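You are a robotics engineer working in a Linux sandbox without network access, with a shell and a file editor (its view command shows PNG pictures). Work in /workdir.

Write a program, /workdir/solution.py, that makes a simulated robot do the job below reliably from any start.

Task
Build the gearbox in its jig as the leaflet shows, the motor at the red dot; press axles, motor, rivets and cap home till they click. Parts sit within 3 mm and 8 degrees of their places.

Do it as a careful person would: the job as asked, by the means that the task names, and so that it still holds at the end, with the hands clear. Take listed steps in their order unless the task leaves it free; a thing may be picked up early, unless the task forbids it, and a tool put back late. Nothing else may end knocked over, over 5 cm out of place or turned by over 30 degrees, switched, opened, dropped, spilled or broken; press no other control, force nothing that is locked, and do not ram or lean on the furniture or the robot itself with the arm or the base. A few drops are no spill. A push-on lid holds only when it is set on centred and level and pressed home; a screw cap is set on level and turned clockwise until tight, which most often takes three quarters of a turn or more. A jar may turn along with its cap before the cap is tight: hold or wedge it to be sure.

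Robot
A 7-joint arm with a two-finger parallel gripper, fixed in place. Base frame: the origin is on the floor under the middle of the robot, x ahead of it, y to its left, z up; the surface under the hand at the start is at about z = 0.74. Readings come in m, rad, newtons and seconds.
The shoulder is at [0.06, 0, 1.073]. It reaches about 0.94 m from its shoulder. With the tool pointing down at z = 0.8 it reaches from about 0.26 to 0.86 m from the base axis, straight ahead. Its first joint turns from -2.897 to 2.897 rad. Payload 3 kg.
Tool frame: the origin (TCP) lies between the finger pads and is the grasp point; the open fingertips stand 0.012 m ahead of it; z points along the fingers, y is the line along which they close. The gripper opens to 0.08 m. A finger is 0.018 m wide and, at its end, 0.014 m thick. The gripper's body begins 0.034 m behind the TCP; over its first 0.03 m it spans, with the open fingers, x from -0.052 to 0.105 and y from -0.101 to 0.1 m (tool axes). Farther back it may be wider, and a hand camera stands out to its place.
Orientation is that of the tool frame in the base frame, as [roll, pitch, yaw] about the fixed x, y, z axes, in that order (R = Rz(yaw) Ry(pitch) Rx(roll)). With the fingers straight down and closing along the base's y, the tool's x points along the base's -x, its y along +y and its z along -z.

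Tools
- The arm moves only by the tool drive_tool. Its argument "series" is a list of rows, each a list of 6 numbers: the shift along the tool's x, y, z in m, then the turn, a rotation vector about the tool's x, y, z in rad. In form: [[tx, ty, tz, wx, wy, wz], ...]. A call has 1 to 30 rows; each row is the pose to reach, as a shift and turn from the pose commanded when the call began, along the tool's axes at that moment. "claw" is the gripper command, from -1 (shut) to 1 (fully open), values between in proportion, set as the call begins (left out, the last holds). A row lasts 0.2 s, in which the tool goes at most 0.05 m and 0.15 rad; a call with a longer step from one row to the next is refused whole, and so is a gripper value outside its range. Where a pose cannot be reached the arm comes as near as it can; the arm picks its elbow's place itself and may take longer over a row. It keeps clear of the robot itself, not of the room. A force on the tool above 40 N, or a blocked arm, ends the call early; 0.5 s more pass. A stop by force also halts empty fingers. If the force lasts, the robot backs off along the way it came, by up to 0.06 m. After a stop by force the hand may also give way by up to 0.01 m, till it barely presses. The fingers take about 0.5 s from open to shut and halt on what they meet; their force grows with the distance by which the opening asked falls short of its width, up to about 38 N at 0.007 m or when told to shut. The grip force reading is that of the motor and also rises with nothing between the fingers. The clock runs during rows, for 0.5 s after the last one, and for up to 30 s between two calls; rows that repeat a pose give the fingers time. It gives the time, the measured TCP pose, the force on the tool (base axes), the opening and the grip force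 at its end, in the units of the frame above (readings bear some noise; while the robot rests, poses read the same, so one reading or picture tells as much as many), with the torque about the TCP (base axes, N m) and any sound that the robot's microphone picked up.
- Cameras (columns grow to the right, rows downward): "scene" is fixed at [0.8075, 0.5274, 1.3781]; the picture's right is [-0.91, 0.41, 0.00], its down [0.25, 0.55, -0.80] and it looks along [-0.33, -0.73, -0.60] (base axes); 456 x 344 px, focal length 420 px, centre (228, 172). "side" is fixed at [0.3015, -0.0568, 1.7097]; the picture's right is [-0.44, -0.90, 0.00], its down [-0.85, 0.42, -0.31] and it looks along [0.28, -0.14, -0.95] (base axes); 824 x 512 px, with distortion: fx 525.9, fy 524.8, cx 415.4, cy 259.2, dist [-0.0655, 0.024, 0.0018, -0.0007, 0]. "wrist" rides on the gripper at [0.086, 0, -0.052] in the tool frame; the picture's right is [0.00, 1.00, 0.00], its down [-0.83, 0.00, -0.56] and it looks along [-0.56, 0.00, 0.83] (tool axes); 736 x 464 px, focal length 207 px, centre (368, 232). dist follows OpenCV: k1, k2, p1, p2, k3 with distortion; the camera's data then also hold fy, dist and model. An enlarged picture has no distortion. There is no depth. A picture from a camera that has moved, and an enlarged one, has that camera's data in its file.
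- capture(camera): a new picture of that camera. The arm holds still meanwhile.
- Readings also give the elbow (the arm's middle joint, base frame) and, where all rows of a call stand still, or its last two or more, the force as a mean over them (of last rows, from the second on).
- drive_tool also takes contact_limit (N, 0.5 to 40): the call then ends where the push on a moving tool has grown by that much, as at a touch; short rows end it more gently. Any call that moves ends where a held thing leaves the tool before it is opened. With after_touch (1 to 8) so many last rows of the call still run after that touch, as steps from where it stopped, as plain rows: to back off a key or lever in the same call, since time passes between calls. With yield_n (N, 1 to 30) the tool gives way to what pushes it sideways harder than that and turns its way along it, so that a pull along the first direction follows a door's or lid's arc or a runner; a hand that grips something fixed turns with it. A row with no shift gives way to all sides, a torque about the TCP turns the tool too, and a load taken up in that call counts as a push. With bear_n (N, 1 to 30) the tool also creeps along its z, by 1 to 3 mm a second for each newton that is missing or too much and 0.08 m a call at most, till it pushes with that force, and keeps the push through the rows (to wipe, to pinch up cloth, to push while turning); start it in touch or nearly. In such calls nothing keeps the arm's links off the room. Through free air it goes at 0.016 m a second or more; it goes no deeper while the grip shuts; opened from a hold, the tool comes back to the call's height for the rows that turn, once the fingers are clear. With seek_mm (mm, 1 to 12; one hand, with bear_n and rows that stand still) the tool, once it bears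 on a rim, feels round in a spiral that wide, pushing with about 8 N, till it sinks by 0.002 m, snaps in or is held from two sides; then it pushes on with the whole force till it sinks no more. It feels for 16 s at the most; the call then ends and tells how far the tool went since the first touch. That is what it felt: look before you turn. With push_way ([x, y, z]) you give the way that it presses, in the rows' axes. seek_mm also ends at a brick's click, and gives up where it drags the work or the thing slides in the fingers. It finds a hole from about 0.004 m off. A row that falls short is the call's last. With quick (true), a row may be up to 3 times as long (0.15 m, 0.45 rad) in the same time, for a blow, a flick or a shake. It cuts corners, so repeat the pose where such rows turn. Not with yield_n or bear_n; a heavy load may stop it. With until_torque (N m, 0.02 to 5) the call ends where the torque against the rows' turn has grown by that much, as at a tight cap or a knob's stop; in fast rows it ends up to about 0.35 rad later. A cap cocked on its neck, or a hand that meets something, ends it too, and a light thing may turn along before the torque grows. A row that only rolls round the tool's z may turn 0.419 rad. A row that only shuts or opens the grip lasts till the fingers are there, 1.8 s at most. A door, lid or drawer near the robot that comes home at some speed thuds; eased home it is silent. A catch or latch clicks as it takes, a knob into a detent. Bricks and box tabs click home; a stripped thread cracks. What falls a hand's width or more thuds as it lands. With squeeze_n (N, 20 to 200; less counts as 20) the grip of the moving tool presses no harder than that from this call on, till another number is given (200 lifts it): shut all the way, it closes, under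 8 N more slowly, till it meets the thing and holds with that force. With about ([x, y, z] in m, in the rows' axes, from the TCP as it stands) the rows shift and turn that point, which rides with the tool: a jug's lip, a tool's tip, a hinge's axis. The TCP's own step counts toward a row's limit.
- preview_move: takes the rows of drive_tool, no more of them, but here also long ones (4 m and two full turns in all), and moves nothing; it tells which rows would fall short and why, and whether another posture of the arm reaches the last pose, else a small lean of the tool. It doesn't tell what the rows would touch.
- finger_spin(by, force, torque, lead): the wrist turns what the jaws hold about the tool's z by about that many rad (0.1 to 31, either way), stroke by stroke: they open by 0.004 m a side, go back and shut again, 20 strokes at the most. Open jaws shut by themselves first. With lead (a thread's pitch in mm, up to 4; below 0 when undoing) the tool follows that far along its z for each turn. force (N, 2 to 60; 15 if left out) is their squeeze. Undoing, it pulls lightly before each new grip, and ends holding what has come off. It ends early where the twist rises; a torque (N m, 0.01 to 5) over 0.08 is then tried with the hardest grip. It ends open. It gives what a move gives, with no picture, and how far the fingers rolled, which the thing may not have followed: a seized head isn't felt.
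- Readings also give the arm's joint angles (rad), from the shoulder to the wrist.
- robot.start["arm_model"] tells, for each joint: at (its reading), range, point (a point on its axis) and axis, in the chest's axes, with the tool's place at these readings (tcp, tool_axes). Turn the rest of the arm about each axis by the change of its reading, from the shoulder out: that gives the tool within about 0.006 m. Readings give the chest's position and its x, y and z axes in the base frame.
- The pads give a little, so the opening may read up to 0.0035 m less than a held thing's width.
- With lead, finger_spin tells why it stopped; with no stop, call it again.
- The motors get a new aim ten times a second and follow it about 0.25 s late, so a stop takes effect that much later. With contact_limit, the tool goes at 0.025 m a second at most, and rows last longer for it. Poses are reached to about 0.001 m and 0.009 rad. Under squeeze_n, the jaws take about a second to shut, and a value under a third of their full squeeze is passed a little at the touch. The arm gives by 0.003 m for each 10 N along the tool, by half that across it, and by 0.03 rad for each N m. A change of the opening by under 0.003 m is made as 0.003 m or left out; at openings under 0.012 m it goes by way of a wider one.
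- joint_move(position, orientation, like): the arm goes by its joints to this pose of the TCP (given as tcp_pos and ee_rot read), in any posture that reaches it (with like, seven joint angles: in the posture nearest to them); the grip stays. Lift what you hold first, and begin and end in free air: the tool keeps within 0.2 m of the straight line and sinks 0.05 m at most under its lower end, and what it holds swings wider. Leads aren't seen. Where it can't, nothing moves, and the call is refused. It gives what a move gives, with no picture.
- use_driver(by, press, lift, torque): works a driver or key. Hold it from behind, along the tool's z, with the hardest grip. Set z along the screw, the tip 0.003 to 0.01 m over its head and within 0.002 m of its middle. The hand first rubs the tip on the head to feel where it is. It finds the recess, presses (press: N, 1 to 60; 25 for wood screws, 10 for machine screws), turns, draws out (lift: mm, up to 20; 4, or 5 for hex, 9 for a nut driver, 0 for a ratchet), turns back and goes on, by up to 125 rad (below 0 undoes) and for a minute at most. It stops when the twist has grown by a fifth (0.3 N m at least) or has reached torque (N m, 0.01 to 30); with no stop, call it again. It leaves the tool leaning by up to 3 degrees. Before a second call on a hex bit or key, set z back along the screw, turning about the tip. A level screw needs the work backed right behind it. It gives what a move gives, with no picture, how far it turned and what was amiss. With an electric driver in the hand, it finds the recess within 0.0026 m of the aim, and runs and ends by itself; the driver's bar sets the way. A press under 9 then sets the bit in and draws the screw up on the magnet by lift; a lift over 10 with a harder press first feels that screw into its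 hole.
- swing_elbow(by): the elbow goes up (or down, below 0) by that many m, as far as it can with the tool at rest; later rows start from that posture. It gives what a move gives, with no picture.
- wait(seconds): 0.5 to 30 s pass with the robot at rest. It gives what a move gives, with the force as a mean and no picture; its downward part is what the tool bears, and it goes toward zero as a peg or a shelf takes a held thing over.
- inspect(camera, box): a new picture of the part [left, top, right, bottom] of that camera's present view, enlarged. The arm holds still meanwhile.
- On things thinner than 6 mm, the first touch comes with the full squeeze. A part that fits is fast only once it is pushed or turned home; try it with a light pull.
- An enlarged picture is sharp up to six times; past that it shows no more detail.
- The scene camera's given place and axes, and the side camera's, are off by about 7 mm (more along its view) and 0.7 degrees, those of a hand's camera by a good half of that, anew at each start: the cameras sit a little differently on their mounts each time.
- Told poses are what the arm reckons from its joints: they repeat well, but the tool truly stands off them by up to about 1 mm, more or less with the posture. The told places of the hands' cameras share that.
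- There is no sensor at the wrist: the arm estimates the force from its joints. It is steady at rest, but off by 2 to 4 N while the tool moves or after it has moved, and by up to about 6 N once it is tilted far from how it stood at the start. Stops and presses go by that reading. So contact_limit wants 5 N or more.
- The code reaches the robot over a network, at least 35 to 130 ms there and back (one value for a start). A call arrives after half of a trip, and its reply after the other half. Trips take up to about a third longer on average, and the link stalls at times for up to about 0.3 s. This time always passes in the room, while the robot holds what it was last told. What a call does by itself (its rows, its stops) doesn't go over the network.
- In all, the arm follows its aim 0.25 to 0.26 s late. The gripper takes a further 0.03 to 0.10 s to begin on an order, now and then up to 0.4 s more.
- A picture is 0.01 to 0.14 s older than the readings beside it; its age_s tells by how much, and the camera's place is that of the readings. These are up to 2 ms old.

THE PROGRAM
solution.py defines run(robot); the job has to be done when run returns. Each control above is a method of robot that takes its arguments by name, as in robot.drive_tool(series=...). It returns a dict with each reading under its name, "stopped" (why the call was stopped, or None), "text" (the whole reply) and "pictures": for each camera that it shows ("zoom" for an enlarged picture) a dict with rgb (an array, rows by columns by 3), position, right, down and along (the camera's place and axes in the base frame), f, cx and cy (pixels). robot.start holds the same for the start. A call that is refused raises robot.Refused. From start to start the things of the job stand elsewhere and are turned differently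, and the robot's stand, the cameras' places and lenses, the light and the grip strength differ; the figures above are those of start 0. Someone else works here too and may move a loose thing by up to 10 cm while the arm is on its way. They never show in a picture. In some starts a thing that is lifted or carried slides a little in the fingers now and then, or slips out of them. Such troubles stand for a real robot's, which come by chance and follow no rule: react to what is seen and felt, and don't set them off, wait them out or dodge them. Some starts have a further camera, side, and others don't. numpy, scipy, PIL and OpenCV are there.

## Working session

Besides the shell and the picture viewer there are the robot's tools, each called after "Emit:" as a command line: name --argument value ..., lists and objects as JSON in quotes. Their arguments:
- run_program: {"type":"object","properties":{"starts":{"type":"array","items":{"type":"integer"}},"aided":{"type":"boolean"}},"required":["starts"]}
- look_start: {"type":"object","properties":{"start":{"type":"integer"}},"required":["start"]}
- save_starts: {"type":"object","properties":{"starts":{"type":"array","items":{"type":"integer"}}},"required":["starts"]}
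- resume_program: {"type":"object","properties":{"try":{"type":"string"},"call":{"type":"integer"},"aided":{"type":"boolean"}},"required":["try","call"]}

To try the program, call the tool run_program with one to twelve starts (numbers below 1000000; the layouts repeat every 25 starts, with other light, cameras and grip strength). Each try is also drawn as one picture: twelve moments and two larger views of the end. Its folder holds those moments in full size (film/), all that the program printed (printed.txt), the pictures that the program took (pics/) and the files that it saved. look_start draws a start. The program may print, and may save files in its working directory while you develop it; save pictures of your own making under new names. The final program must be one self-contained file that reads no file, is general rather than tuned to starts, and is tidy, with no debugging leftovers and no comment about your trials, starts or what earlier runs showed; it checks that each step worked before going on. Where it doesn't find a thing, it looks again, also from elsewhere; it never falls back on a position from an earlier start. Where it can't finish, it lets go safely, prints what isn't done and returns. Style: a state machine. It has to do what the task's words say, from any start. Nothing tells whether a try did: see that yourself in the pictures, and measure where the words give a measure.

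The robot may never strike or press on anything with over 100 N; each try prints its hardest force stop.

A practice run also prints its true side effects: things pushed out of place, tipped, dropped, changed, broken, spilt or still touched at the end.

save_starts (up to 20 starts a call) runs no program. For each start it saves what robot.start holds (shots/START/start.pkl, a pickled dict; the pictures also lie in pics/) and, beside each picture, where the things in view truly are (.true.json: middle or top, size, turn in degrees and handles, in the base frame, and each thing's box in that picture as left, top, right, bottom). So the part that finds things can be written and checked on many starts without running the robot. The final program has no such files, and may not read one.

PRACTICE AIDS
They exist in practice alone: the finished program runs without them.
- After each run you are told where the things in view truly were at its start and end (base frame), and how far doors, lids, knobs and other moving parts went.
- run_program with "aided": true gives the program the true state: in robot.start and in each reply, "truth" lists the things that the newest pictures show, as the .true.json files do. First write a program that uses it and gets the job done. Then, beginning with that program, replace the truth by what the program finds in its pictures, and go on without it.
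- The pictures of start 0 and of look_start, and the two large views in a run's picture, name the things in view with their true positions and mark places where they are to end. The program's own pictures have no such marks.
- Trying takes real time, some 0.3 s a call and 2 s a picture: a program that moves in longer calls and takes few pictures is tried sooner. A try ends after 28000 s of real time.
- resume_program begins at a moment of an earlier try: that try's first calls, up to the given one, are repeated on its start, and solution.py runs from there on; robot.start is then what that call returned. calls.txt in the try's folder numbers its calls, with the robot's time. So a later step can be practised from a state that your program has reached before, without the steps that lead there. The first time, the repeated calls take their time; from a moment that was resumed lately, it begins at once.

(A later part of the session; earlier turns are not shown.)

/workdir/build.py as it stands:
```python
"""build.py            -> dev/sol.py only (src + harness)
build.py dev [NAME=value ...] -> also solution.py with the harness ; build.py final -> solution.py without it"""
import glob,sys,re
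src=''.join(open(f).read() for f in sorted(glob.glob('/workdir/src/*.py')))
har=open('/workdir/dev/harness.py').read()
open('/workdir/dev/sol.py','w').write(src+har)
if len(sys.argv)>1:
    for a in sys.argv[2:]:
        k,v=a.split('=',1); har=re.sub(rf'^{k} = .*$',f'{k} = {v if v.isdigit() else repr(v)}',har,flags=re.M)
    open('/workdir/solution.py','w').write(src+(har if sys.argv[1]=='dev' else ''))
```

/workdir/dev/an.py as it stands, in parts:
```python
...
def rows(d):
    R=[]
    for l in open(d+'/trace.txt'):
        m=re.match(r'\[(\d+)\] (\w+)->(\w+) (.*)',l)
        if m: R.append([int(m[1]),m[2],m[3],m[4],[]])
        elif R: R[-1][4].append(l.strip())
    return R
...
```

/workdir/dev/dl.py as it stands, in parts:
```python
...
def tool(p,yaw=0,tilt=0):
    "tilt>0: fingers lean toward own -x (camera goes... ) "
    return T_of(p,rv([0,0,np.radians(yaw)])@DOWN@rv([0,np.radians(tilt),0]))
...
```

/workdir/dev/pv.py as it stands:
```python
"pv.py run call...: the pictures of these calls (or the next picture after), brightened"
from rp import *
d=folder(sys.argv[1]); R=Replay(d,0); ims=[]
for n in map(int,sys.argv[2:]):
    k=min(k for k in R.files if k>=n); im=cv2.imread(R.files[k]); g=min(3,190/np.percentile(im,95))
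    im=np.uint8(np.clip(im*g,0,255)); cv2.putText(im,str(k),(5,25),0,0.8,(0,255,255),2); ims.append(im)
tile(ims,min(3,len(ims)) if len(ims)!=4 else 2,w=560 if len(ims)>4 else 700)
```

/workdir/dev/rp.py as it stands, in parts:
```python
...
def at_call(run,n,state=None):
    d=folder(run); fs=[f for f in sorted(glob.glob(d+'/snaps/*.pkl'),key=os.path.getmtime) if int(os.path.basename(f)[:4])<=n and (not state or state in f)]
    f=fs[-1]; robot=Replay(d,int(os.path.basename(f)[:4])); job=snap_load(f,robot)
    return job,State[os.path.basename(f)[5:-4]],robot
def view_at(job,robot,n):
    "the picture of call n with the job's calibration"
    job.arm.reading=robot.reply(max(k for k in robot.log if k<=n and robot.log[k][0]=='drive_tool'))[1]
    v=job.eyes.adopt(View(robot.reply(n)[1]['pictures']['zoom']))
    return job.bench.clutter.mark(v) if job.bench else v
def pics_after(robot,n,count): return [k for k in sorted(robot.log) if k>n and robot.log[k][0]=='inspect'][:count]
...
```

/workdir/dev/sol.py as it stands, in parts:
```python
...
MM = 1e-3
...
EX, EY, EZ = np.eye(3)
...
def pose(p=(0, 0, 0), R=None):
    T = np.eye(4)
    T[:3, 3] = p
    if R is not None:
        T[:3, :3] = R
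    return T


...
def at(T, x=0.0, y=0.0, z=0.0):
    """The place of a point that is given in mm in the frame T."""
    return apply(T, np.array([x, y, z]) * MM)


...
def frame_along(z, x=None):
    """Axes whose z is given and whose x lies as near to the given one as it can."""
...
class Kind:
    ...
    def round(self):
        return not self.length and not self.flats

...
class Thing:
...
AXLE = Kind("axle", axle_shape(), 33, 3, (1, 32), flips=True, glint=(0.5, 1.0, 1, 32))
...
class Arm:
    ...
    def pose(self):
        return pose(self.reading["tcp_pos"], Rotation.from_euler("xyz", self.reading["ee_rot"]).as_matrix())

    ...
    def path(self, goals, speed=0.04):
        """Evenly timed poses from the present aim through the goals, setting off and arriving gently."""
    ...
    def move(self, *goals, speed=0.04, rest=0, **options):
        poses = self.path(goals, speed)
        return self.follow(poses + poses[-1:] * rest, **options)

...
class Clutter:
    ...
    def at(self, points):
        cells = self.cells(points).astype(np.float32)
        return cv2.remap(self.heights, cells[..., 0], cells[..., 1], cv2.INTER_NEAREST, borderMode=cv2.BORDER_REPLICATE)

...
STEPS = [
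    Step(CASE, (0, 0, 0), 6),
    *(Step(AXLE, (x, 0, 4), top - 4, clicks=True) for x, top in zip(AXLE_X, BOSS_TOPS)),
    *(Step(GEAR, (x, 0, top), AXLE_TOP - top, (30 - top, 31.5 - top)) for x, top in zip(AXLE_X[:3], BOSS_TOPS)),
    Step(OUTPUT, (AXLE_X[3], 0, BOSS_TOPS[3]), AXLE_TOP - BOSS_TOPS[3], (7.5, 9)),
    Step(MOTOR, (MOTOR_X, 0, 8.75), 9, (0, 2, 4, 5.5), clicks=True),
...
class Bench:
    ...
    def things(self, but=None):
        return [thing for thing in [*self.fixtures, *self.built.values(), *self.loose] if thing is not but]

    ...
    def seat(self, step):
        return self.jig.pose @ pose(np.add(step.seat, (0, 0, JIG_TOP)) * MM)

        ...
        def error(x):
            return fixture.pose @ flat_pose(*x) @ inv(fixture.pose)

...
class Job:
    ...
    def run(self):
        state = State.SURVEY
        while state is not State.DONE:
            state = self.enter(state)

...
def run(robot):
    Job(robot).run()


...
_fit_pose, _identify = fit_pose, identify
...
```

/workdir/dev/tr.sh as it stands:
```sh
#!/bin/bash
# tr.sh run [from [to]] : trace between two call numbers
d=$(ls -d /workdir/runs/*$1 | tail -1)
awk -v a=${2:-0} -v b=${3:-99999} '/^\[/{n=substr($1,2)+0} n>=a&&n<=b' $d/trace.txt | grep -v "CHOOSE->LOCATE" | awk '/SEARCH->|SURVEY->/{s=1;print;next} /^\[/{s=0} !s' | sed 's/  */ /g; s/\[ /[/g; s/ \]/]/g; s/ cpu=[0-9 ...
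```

```bash
cd /workdir && dev/tr.sh 023_start16 270 332 | cut -c1-330; dev/tr.sh 023_start15 26 42 | cut -c1-300;  dev/tr.sh 023_start15 79 113 | cut -c1-500; cd dev; python fv.py 023_start16 282:ALIGN; cp ../m.png ../m1.png; python pv.py 023_start16 283 284 289 290 292 306
```

```text
[270] LOCATE->PLAN red sleeve b=[192.62 -75.87 8.32] t0 t=450
 identify red sleeve score=0.92 d=[-1.74 -0.57 0.28] tilt=0
[275] PLAN->PICK red sleeve b=[192.62 -75.87 8.32] t0 goal=seat cost=0.2 w=9.6 rough=False tilt 8->8 lift=13.0 mid=[-1.18 0. 9.39] t=450
[275] PICK->CARRY red sleeve b=[192.62 -75.87 8.32] t0 gap=9.0 t=461
 fit red sleeve met=0.95 d=[0.24 0.1 0.02] r=[-0.03 -0.04 0.]
[281] CARRY->ALIGN red sleeve b=[192.62 -75.87 8.32] t0 t=468
[282] ALIGN->INSERT red sleeve b=[-304.79 -100.33 63.7] t0 seat[0.28 30.07 0.05] t=470
 register met=0.76 d=[0.29 -2.43 -0.03] r=-0.01
 hand 0.97 0.57 0.49 0.47 0.47 0.36 0.37 0.97 d=[-0.84 -0.02 -2.76] r=[-0. -0.75 -0.]
[285] INSERT->RELEASE red sleeve b=[-304.79 -100.33 63.7] t0 seat[0.28 30.07 0.05] t=472
 #286 ['contact_limit=7'] pop p=[619.2 77.3 793.2] F=[1. -0. 1.] 
[286] RELEASE->CHECK red sleeve b=[-305.22 -100.74 47.19] t0 seat[0.59 13.56 0.21] t=475
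[288] CHECK->CHOOSE red sleeve b=[-305.03 -100.18 33.63] t0 seat[0. 0. 0.] t=475
 register met=0.77 d=[0.68 -2.18 -0.01] r=-0.03
 fit red sleeve met=0.95 d=[0.05 0.03 0.83] r=[0.01 -0.02 0.]
 fit red sleeve met=0.95 d=[0.04 -0.01 -1.65] r=[0.04 -0.02 0.]
 fit red sleeve met=0.55 d=[0.04 -0.02 -2.23] r=[-1.56 0.33 0.]
 fit red sleeve met=0.51 d=[-0.05 0.03 -1.17] r=[-1.72 -0.65 -0.]
 fit red sleeve met=0.42 d=[-0.14 0.01 -0.59] r=[0.63 -2.01 -0.01]
 fit red sleeve met=0.42 d=[-0.19 0.02 -1.13] r=[-1.24 -1.7 0.]
 fit red sleeve met=0.49 d=[-0.42 0.25 1.07] r=[0.75 -3.83 0.02]
[290] LOCATE->PLAN red sleeve b=[-305.9 -99.91 33.69] t0 t=481
 register met=0.79 d=[0.09 -1.36 0.41] r=0.09
 identify red sleeve score=0.85 d=[0.26 0.88 0.06] tilt=0
[294] PLAN->PICK red sleeve b=[-305.9 -99.91 33.69] t0 goal=upright cost=3.3 w=9.6 rough=False tilt 0->0 lift=0.5 mid=[-4.5 0. 9.5] t=481
[294] PICK->CARRY red sleeve b=[-305.9 -99.91 33.69] t0 gap=9.2 t=493
 fit red sleeve met=0.94 d=[-0.31 1.38 0.04] r=[0.01 -0. 0.]
[300] CARRY->INSERT red sleeve b=[-305.9 -99.91 33.69] t0 t=496
[301] INSERT->RELEASE red sleeve b=[-305.9 -99.91 33.69] t0 t=499
[302] RELEASE->CHOOSE red sleeve b=[-51.92 -225.5 8.14] t0 t=502
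[304] LOCATE->PLAN axle b=[-305.06 -100.12 28.66] t0 seat[0.06 0.03 0.01] t=507
 register met=0.77 d=[-0.08 -0.64 0.2] r=0.04
 identify axle score=0.37 d=[0.05 0.03 0.03] tilt=0
[308] PLAN->PICK axle b=[-305.06 -100.12 28.66] t0 seat[0.06 0.03 0.01] goal=home cost=0.1 w=3.0 rough=False tilt 0->0 lift=0.0 mid=[-0. -0. 15.5] t=507
[308] PICK->INSERT axle b=[-305.06 -100.12 28.66] t0 seat[0.06 0.03 0.01] gap=2.4 t=520
 fit axle met=0.91 d=[-0.39 1.69 0.13] r=[-0.02 0.02 0.]
 #313 ['claw=-1.0'] snap p=[620.7 78.6 784.2] F=[-0. -2. 3.] 
[313] INSERT->PRESS axle b=[-305.06 -100.12 28.66] t0 seat[0.06 0.03 0.01] t=521
[314] PRESS->RELEASE axle b=[-305.06 -100.12 28.66] t0 seat[0.06 0.03 0.01] t=526
 #315 [] p=[620.5 78.6 784.1] F=[-0. -3. 10.] 
 #316 [] p=[620.8 79. 783.6] F=[-0. -2. 17.] 
 #317 [] p=[620.3 78.9 778.9] F=[1. -1. 16.] 
[318] RELEASE->CHECK axle b=[-306.89 -100.25 23.49] t0 seat[1.87 -5.14 0.23] t=529
[320] CHECK->PLAN axle b=[-305.02 -100.14 28.78] t0 seat[0.03 0.15 0.06] t=529
 register met=0.79 d=[0.42 -1.95 0.14] r=-0.03
 fit axle met=0.91 d=[0.03 -0. 0.15] r=[-0. 0.06 -0.]
[322] PLAN->PICK axle b=[-305.02 -100.14 28.78] t0 seat[0.03 0.15 0.06] goal=seat cost=0.1 w=3.0 rough=False tilt 0->0 lift=0.0 mid=[-0. -0. 15.5] t=529
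[322] PICK->CARRY axle b=[-305.02 -100.14 28.78] t0 seat[0.03 0.15 0.06] gap=2.4 t=542
 fit axle met=0.92 d=[-0.46 1.56 0.13] r=[-0.01 0.05 -0.]
[328] CARRY->ALIGN axle b=[-305.02 -100.14 28.78] t0 seat[0.03 0.15 0.06] t=544
[329] ALIGN->CARRY axle b=[-308.8 -99.06 45.85] t24 seat[3.94 17.22 23.54] t=544
 register met=0.39 d=[0.89 -0.57 0.31] r=-0.17
 hand 0.39 0.54 0.49 0.48 0.47 0.52 0.52 0.50 0.52 0.69 0.61 0.47 0.46 0.51 0.53 0.53 0.53 0.66 0.61 0.60 0.48 0.51 0.56 0.51 0.53 0.84 0.58 0.57 0.61 0.51 0.57 0.58 0.53 0.77 0.81 0.78 0.56 0.47 0.47
[331] CARRY->ALIGN axle b=[-308.8 -99.06 45.85] t24 seat[3.94 17.22 23.54] t=548
[332] ALIGN->INSERT axle b=[-305.74 -100.85 43.79] t0 seat[0.98 15.16 0.06] t=550
 register met=0.26 d=[0.59 -0.85 0.15] r=-0.05
 hand 0.61 0.87 0.78 0.61 0.63 0.67 0.71 0.56 0.61 0.85 0.77 0.72 0.79 0.60 0.66 0.64 0.44 0.68 0.67 0.66 0.66 0.48 0.44 0.49 0.48 0.69 0.62 0.60 0.51 0.47 0.51 0.48 0.50 0.64 0.61 0.58 0.59 0.48 0.59
 #335 [] pop p=[620.2 80.3 794.2] F=[-3. -2. 7.] 
[26] LOCATE->PLAN case b=[-83.51 -220.6 17.12] t0 t=57
 fit case met=0.83 d=[0.17 -0.32 -1.06] r=[-0.35 -0.34 -0.01]
 fit case met=0.75 d=[-0.16 0.16 0.76] r=[0.42 0.3 0.]
[30] PLAN->PICK case b=[-83.51 -220.6 17.12] t0 goal=seat cost=0.1 w=54.0 rough=False tilt 0->0 lift=0.0 mid=[1.02 0. -2.56] t=57
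[30] PICK->CARRY case b=[-83.51 -220.6 17.12] t0 gap=53.1 t=72
 fit case met=0.79 d=[-0.02 -0.48 -0.01] r=[0.06 -0.02 0.04]
[36] CARRY->SEARCH case b=[-83.51 -220.6 17.12] t0 t=89
 #37 [] row 18: the held thing left t p=[447.1 561.6 828.7] F=[-1. -4. -1.] 
 #40 joint_move None q=[0.7 0.15 0.02 2.19 -0.01 0.81 0.01]
 #41 [] p=[441. 582.1 786.5] F=[-1. -2. 13.] 
[42] SEARCH->CHOOSE case b=[-83.51 -220.6 17.12] t0 axle[-126 -58 22]; axle[-90 -58 22]; axle[-54 -58 23]; axle[-18 -58 22]; plate[85 -181 11]; output gear[109 54 21].90; white gear[-125 55 20].76; wh
[79] LOCATE->PLAN axle b=[-125.85 -58.17 22.68] t0 t=154
 identify axle score=0.62 d=[-0.02 -0.23 0.18] tilt=0
[83] PLAN->PICK axle b=[-125.85 -58.17 22.68] t0 goal=seat cost=0.0 w=3.0 rough=False tilt 0->0 lift=0.0 mid=[-0. -0. 17.5] t=154
[83] PICK->CARRY axle b=[-125.85 -58.17 22.68] t0 gap=1.6 t=166
 fit axle met=0.89 d=[0.04 0.32 -0.03] r=[0.02 0.01 -0.]
[89] CARRY->SEARCH axle b=[-125.85 -58.17 22.68] t0 t=179
 #90 [] row 7: the held thing left th p=[423.8 597.6 820.5] F=[-1. -2. -0.] 
 #93 joint_move None q=[0.69 0.15 0.03 2.19 -0. 0.81 0.]
[95] SEARCH->CHOOSE axle b=[-125.85 -58.17 22.68] t0 axle[-90 -58 22]; axle[-54 -58 23]; axle[-18 -58 22]; plate[85 -181 11]; output gear[109 54 21].90; white gear[-125 55 20].76; white gear[-76 55 20
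[113] LOCATE->CHOOSE axle b=[-338.39 -105.97 34.09] t90 t=210
 register met=0.77 d=[-0.04 0.27 -0.15] r=-0.03
 identify axle score=0.39 d=[-0.69 -0.44 -14.25] tilt=63
[282] ALIGN->INSERT red sleeve b=[-304.792 -100.333   63.701] t0 seat[ 0.284 30.071  0.047] q3=0.25 cpu=0.4 t=470
    register met=0.76 d=[ 0.294 -2.43  -0.031] r=-0.01
    hand 0.97 0.57 0.49 0.47 0.47 0.36 0.37 0.97 d=[-0.841 -0.018 -2.759] r=[-0.    -0.747 -0.   ]
```

View /workdir/m.png

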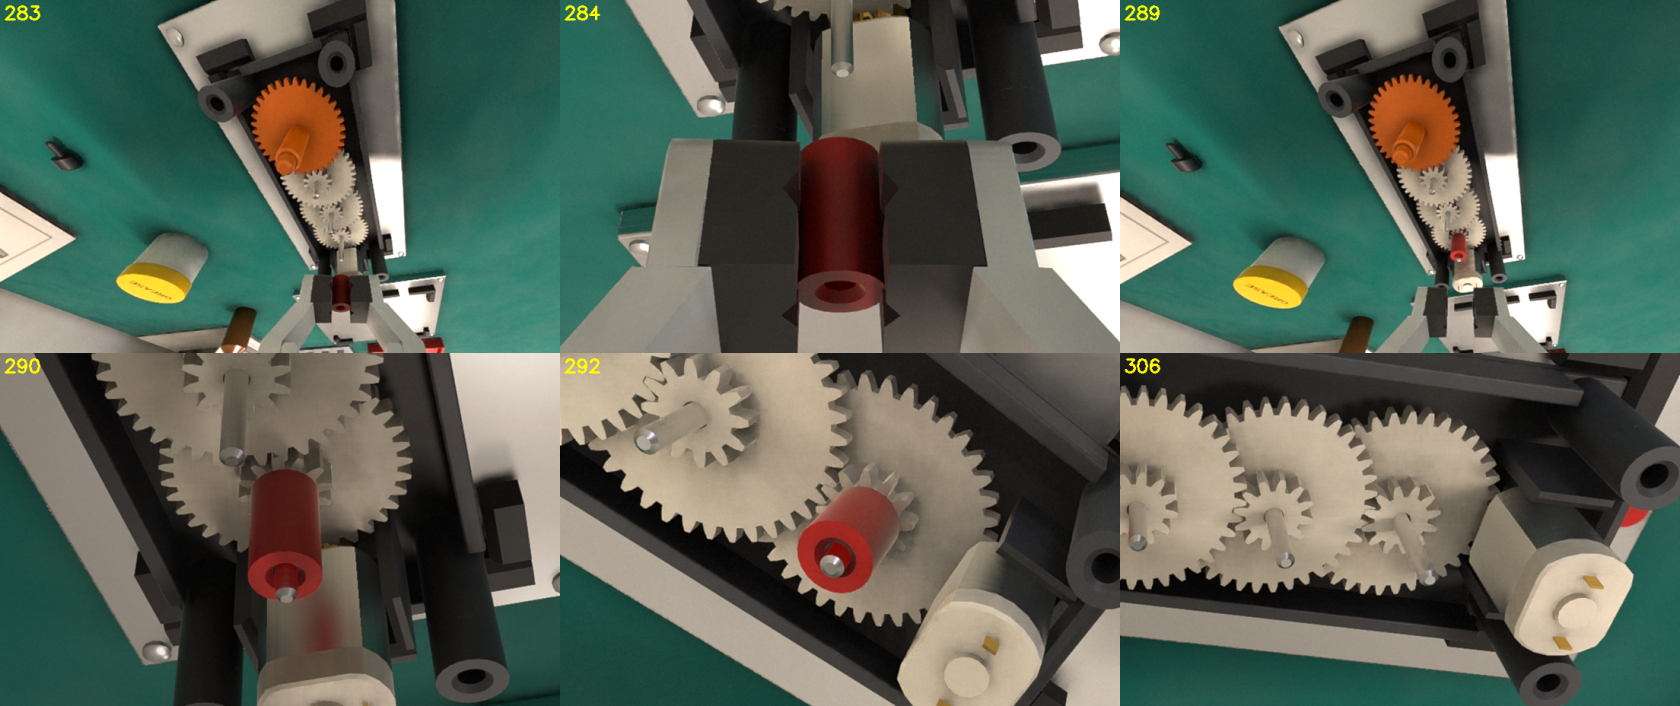

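```bash
cd /workdir/dev && cat > t53.py <<'EOF'
"alignment of held part and axle tip at inserts onto axles"
from rp import *
from an import rows
import re
for d in sorted(glob.glob(f'/workdir/runs/{sys.argv[1]}')):
    if not os.path.exists(d+'/log.pkl'): continue
    R=rows(d); run=d.split('/')[-1]
    for i,(n,a,b,s,sub) in enumerate(R):
        if a=='ALIGN' and b=='INSERT' and re.match(sys.argv[2],s) and R[i+1][1]=='INSERT':
            job,_,rb=at_call(run,n+3,'INSERT'); bn=job.bench
            if job.move.goal.name!='seat': continue
            k=pics_after(rb,n,2)[1]; v=view_at(job,rb,k); v.pose=job.error@v.pose
            st=next(s_ for s_ in STEPS if s_.kind is AXLE and s_.seat[0]==job.step.seat[0]); seat=bn.seat(st)
            held=Thing(job.part.kind,job.error@v.tool@job.held)
            so=[t.solid for t in bn.things(job.part) if t is not bn.built.get(st)]+[held.solid]
            axes=frame_along(-EZ,v.tool[:3,0])
            T,met=sol._fit_pose([v],AXLE,seat,(0.5,0.5,0.05,2,2,0.01),(0.8,0.5,0.3,0.2),so)
            tip=at(T,z=33)-at(seat,z=33); out=[]
            for c in range(n+3,R[i+2][0]+2):
                r=rb.log[c][2]
                if 'tcp_pos' not in r: continue
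                P=job.error@pose(r['tcp_pos'],Rotation.from_euler('xyz',r['ee_rot']).as_matrix())@job.held; low=min(at(P),at(P,z=job.part.kind.height),key=lambda p:p[2])
                out.append(f"{np.round((low-at(seat,z=33))@axes/MM,1)}F{np.round(r['force']@axes).astype(int)}{r.get('heard') or ''}")
            print(run[4:],n,s[:6],f'met{met:.2f} tip',np.round(tip@axes/MM,1)[:2],*out[:3])
EOF
python t53.py '023_*' 'red|yellow|blue' | sed 's/  */ /g'; python t53.py '023_*' 'white' | sed 's/  */ /g' | cut -c1-150
```

```text
start16 282 red sl met0.96 tip [-0.1 -0. ] [ 0.4 0.5 -3.7]F[ 0 0 -2] [-0. 0.6 5.9]F[ 0 -1 -1]pop [-0. 0.6 5.8]F[ 0 -1 0]
start18 363 red sl met0.93 tip [-0.1 -0. ] [-0.4 0.2 -3. ]F[ 0 3 -1] [-0.1 0.4 6.1]F[-1 4 -2] [-0. 0.3 6. ]F[-1 4 -2]
start18 382 yellow met0.86 tip [-0.3 -0. ] [-0.5 -0.2 -3.6]F[1 4 0] [-0.3 -0.2 6.7]F[ 1 4 -1] [ 0.1 -0.1 6.7]F[1 3 0]
start18 401 blue s met0.81 tip [-0.1 0.1] [ 0.2 -0.3 -3.1]F[ 2 -4 -3] [ 0.1 -0.3 7.1]F[ 1 -3 -1] [ 0.2 -0.4 6.6]F[ 1 -3 -2]
start19 304 red sl met0.92 tip [-0.1 0.1] [ 0.2 0.4 -2.2]F[ 0 -2 -2] [-0.3 0.2 6.5]F[ 0 -1 -1] [-0.3 0.3 6.6]F[ 0 -2 -1]
start19 323 yellow met0.95 tip [-0.2 0.1] [ 0.2 -0.2 -2.3]F[-1 -2 0] [-0.2 -0.3 6.4]F[ 0 1 -2] [-0.2 -0.2 6.4]F[-1 0 -2]
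start19 342 blue s met0.92 tip [-0.1 -0. ] [ 0. 0.1 -3.5]F[-1 0 0] [-0.1 0.4 6.4]F[-1 -2 -2] [-0.1 0.4 6.3]F[-1 -2 -2]
start20 381 red sl met0.96 tip [-0.2 -0. ] [ 0.7 0.5 -3.2]F[ 1 -3 -2] [0.5 0.3 6.7]F[-1 -4 -1] [0.6 0.3 6.7]F[ 0 -3 -2]
start20 400 yellow met0.95 tip [-0.1 0. ] [-0.4 -0.5 -3.4]F[ 1 -3 -2] [ 0.1 -0. 6.4]F[ 0 -1 -1] [ 0.1 -0. 6.4]F[ 0 -1 -1]
start20 419 blue s met0.86 tip [-0.1 -0. ] [-0.4 -0.3 -2.9]F[-3 1 -2] [-0.5 -0.2 6.7]F[-3 2 -2] [-0.5 -0.2 6.6]F[-3 2 -2]
start21 291 red sl met0.91 tip [-0.2 0.1] [ 0.4 -0.4 -2.9]F[1 0 0] [ 0.1 -0.6 6.4]F[1 0 0] [ 0.1 -0.6 6.4]F[1 0 0]
start21 310 yellow met0.91 tip [-0.2 0.1] [-0.1 0.4 -2.8]F[ 0 -1 0] [-0.4 -0.2 6.6]F[-1 -1 1] [-0.5 -0.3 6.6]F[-1 -1 1]
start21 368 blue s met0.83 tip [-0.1 -0. ] [-0.2 0.4 -2.9]F[-1 -1 0] [-0.5 0.1 6.3]F[ 0 -2 0] [-0.5 0.2 6.2]F[ 0 -2 0]
start21 401 blue s met0.88 tip [-0.1 -0. ] [-0.4 0. -3.4]F[-2 0 -1] [-0. 0.2 6.7]F[-4 1 0] [-0.1 0.2 6.5]F[-3 1 0]
start16 159 white met0.92 tip [-0.1 -0.1] [ 0.3 -0. -2.7]F[1 1 0] [-0.1 0.3 7.2]F[ 2 1 -1] [-0.1 0.3 7.2]F[ 1 1 -1]
start16 178 white met0.78 tip [-0. -0.] [-0. -0.1 -2.6]F[ 0 0 -1] [ 0.2 -0.3 7.8]F[ 0 0 -2] [ 0.2 -0.3 7.7]F[ 0 0 -2]
start16 197 white met0.79 tip [-0. 0.] [-0. 0. -3.6]F[ 1 -1 -1] [ 0.3 -0.2 6.8]F[ 2 -1 -1] [ 0.3 -0.2 6.8]F[ 1 -1 -1]
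start18 214 white met0.90 tip [-0. 0.] [ 0.4 -0.3 -3.2]F[1 2 0] [-0.2 0.5 7.9]F[2 2 0] [-0.1 0.6 7.8]F[2 2 0]
start18 233 white met0.85 tip [-0.1 -0. ] [ 0.3 -0.1 -3. ]F[2 2 0] [-0.4 0.4 6.9]F[2 1 0] [ 0.1 -0.1 6.9]F[2 2 0]
start18 252 white met0.81 tip [-0.1 -0.1] [ 0. 0.7 -2.8]F[2 1 1] [0.1 0.5 7.1]F[1 2 0] [0.2 0.5 7.1]F[2 1 0]
start19 157 white met0.92 tip [-0.1 -0. ] [ 0.2 -0.1 -2.6]F[0 0 1] [-0.6 -0.1 7.4]F[-2 -1 0] [-0.7 -0.1 7.4]F[-2 -2 -1]
start19 176 white met0.87 tip [-0.1 -0.1] [ 0.6 -0. -2.7]F[ 0 0 -1] [0.1 0.5 7.2]F[-2 -1 -1] [0.1 0.5 7.2]F[-2 -1 -1]
start19 195 white met0.89 tip [-0.1 -0.1] [-0.1 -0. -2.7]F[-2 0 0] [-0.7 -0.4 0.6]F[-1 0 -2] [0.8 0.3 4.3]F[-1 0 -1]
start20 222 white met0.94 tip [-0.1 0.1] [ 0. -0.3 -3. ]F[-1 -2 -2] [-0.3 -0.4 7.3]F[ 1 -2 -2] [-0.3 -0.4 7.3]F[ 0 -1 -2]
start20 241 white met0.90 tip [0. 0.1] [-0.3 0.1 -2.9]F[ 2 -4 -3] [ 0.1 -0.6 7.4]F[-1 -3 0] [-0.3 -0. 7.3]F[ 1 -3 -1]
start20 260 white met0.93 tip [-0.2 -0.1] [-0.3 -0.4 -3.1]F[ 1 -1 -2] [ 0.3 -0.2 6.5]F[ 2 -4 -1] [-0.7 0. 6.6]F[ 1 -2 -2]
start21 148 white met0.96 tip [-0.1 0. ] [-0.6 -0.3 -2.7]F[-1 -1 1] [-0.4 0. 7.7]F[-1 -2 0] [-0.4 0. 7.6]F[-1 -2 0]
start21 167 white met0.85 tip [-0. -0.] [-0.6 0. -2.9]F[-1 -2 0] [-0.3 -0.5 6.9]F[-1 -2 1] [-0.5 -0.5 7.7]F[-1 -2 1]
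start21 186 white met0.88 tip [-0.1 -0. ] [ 0. -0. -2.3]F[0 0 0] [-0. 0. 7.4]F[-2 2 2] [0. 0.1 7.4]F[-2 2 2]
```

View /workdir/m1.png

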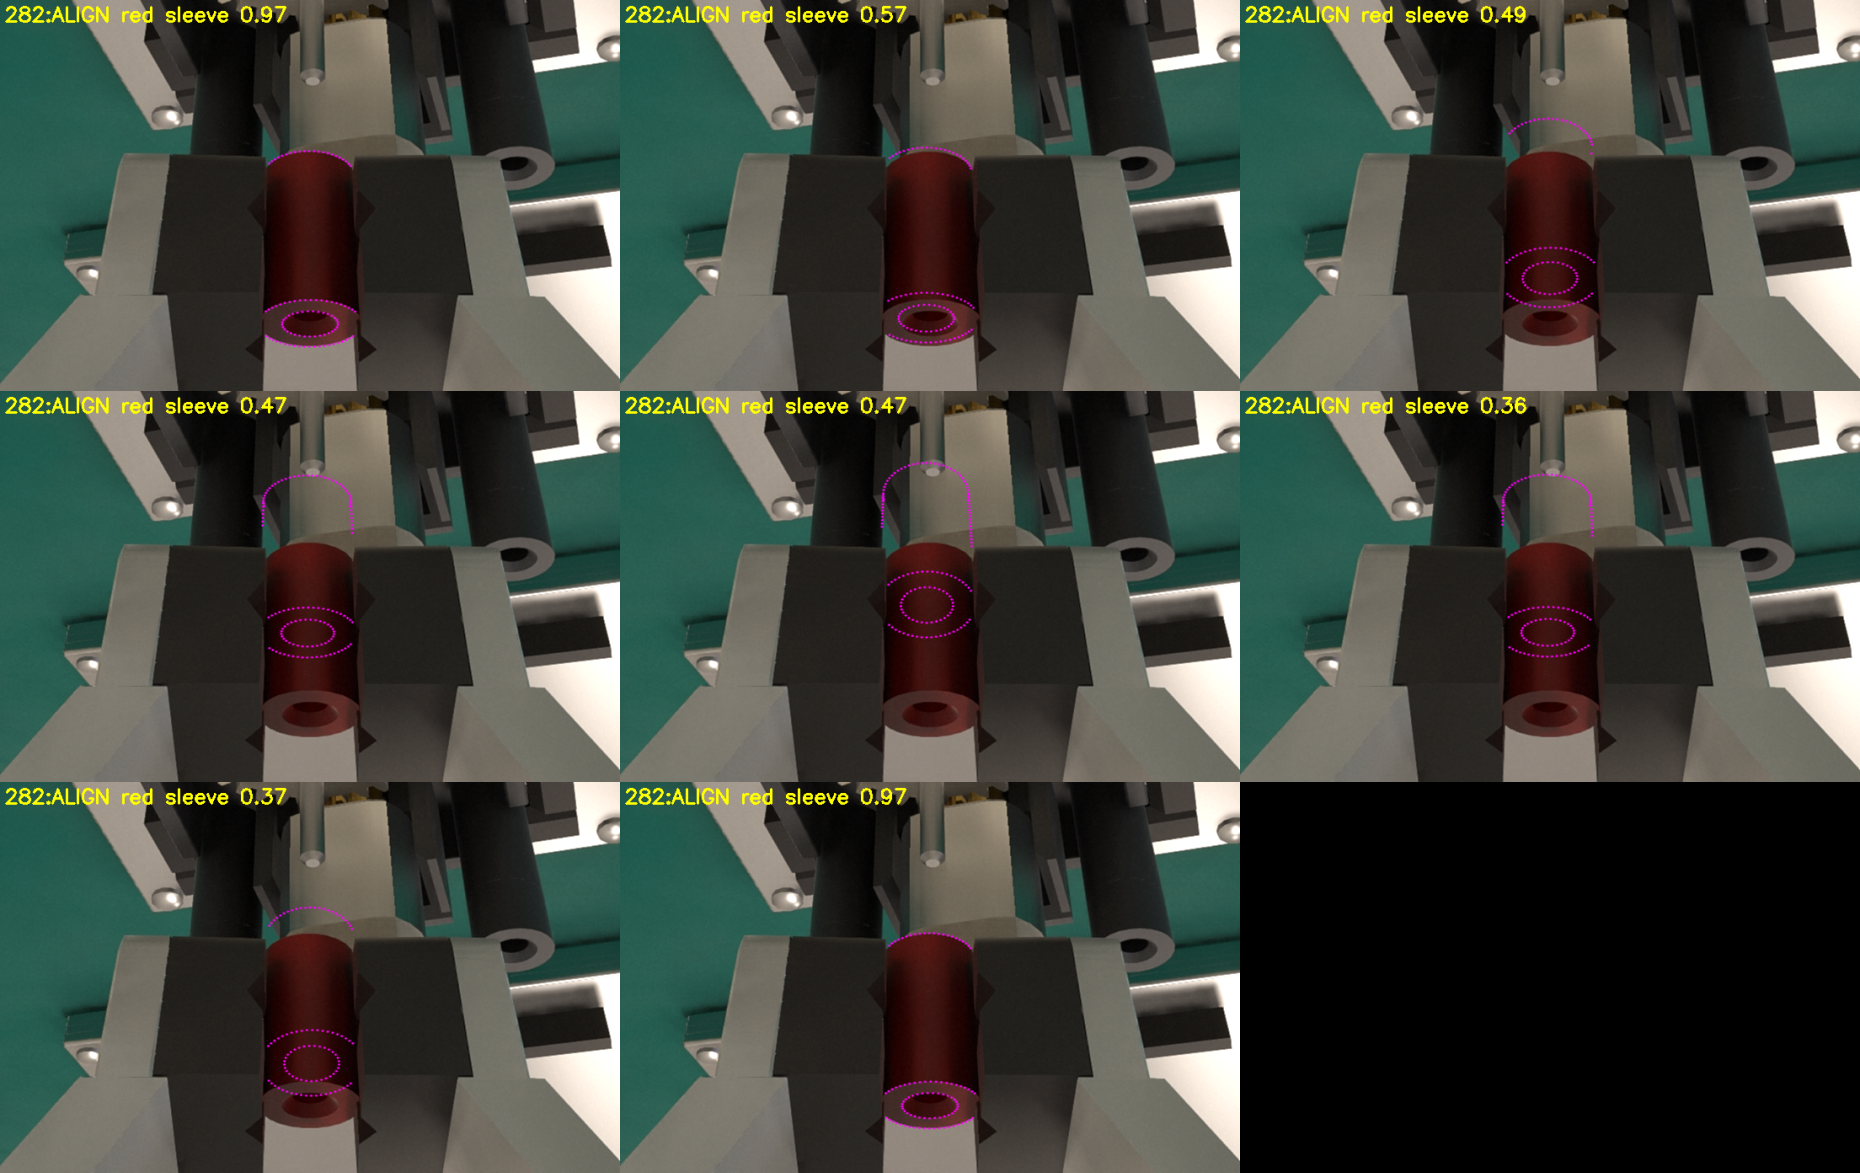

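```bash
cd /workdir && cat dev/exp.py dev/x3.py | head -60; ls runs/023_start16/snaps | grep -E "^028"
```

```text
"exp.py snapshot file : solution.py = program + harness + the experiment(job, arm, robot) in file"
import sys,subprocess
subprocess.run(['python','/workdir/build.py'])
s=open('/workdir/dev/sol.py').read()+open(sys.argv[2]).read()+f'''
def run(robot):
    robot = Recorder(robot, int(os.path.basename({sys.argv[1]!r})[:4])); job = snap_load({sys.argv[1]!r}, robot)
    try: experiment(job, job.arm, robot)
    except Exception: print(traceback.format_exc()[-700:])
    open('trace.txt', 'w').write('\\n'.join(_LOG) + '\\n'); pickle.dump(robot.log, open('log.pkl', 'wb'))
def P(arm, *a): r = arm.reading; print(*a, np.array(r['tcp_pos']) * 1000, np.array(r['force']), np.array(r['ft_torque']), r.get('heard') or '', str(r['stopped'] or '')[:30])
'''
open('/workdir/solution.py','w').write(s)
def experiment(job, arm, robot):
    part, move = job.part, job.move; kind = part.kind
    job.travel(moved(move.tool, EZ * 0.03), (move.width + OPENING) * MM)
    def shot(label, T):
        view = job.photo(apply(T, kind.shape.corners), 5 * MM)
        ax = frame_along(-EZ, view.tool[:3, 0]); out = []
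        for spread in ((2, 2, 0.01, .3, .3, 1), (0.01, 2, 2, .3, .3, 1), (2, 2, 2, 2, 2, 1)):
            R, met = _fit_pose([view], kind, T, spread, (1.2, 0.8, 0.5, 0.35, 0.25, 0.15), axes=ax)
            out.append(f"{met:.2f} {ax.T @ (at(R, z=8) - at(T, z=8)) / MM}")
        print(label, np.array(arm.reading['tcp_pos']) * 1000, 'gap %.1f' % (arm.gap / MM), ' | '.join(out))
        robot.inspect(camera='scene', box=[174 - 38, 228 - 29, 174 + 38, 228 + 29])
    shot('above', move.part)
    arm.move(moved(move.tool, EZ * 0.01), speed=0.01); arm.creep(move.tool, step=2 * MM); robot.wait(seconds=0.5)
    shot('down', move.part)
    arm.grip(0.0); held = inv(arm.pose) @ move.part
    shot('grip', move.part)
    job.rise(2 * MM); shot('2mm', arm.pose @ held)
    job.rise(30 * MM); shot('30mm', arm.pose @ held)
    arm.move(moved(arm.aim, EZ * 0.03), rest=2); shot('60mm', arm.pose @ held)
    arm.reading = robot.wait(seconds=8); shot('wait', arm.pose @ held)
0281_CARRY.pkl
0282_ALIGN.pkl
0285_INSERT.pkl
0286_RELEASE.pkl
0288_CHECK.pkl
```

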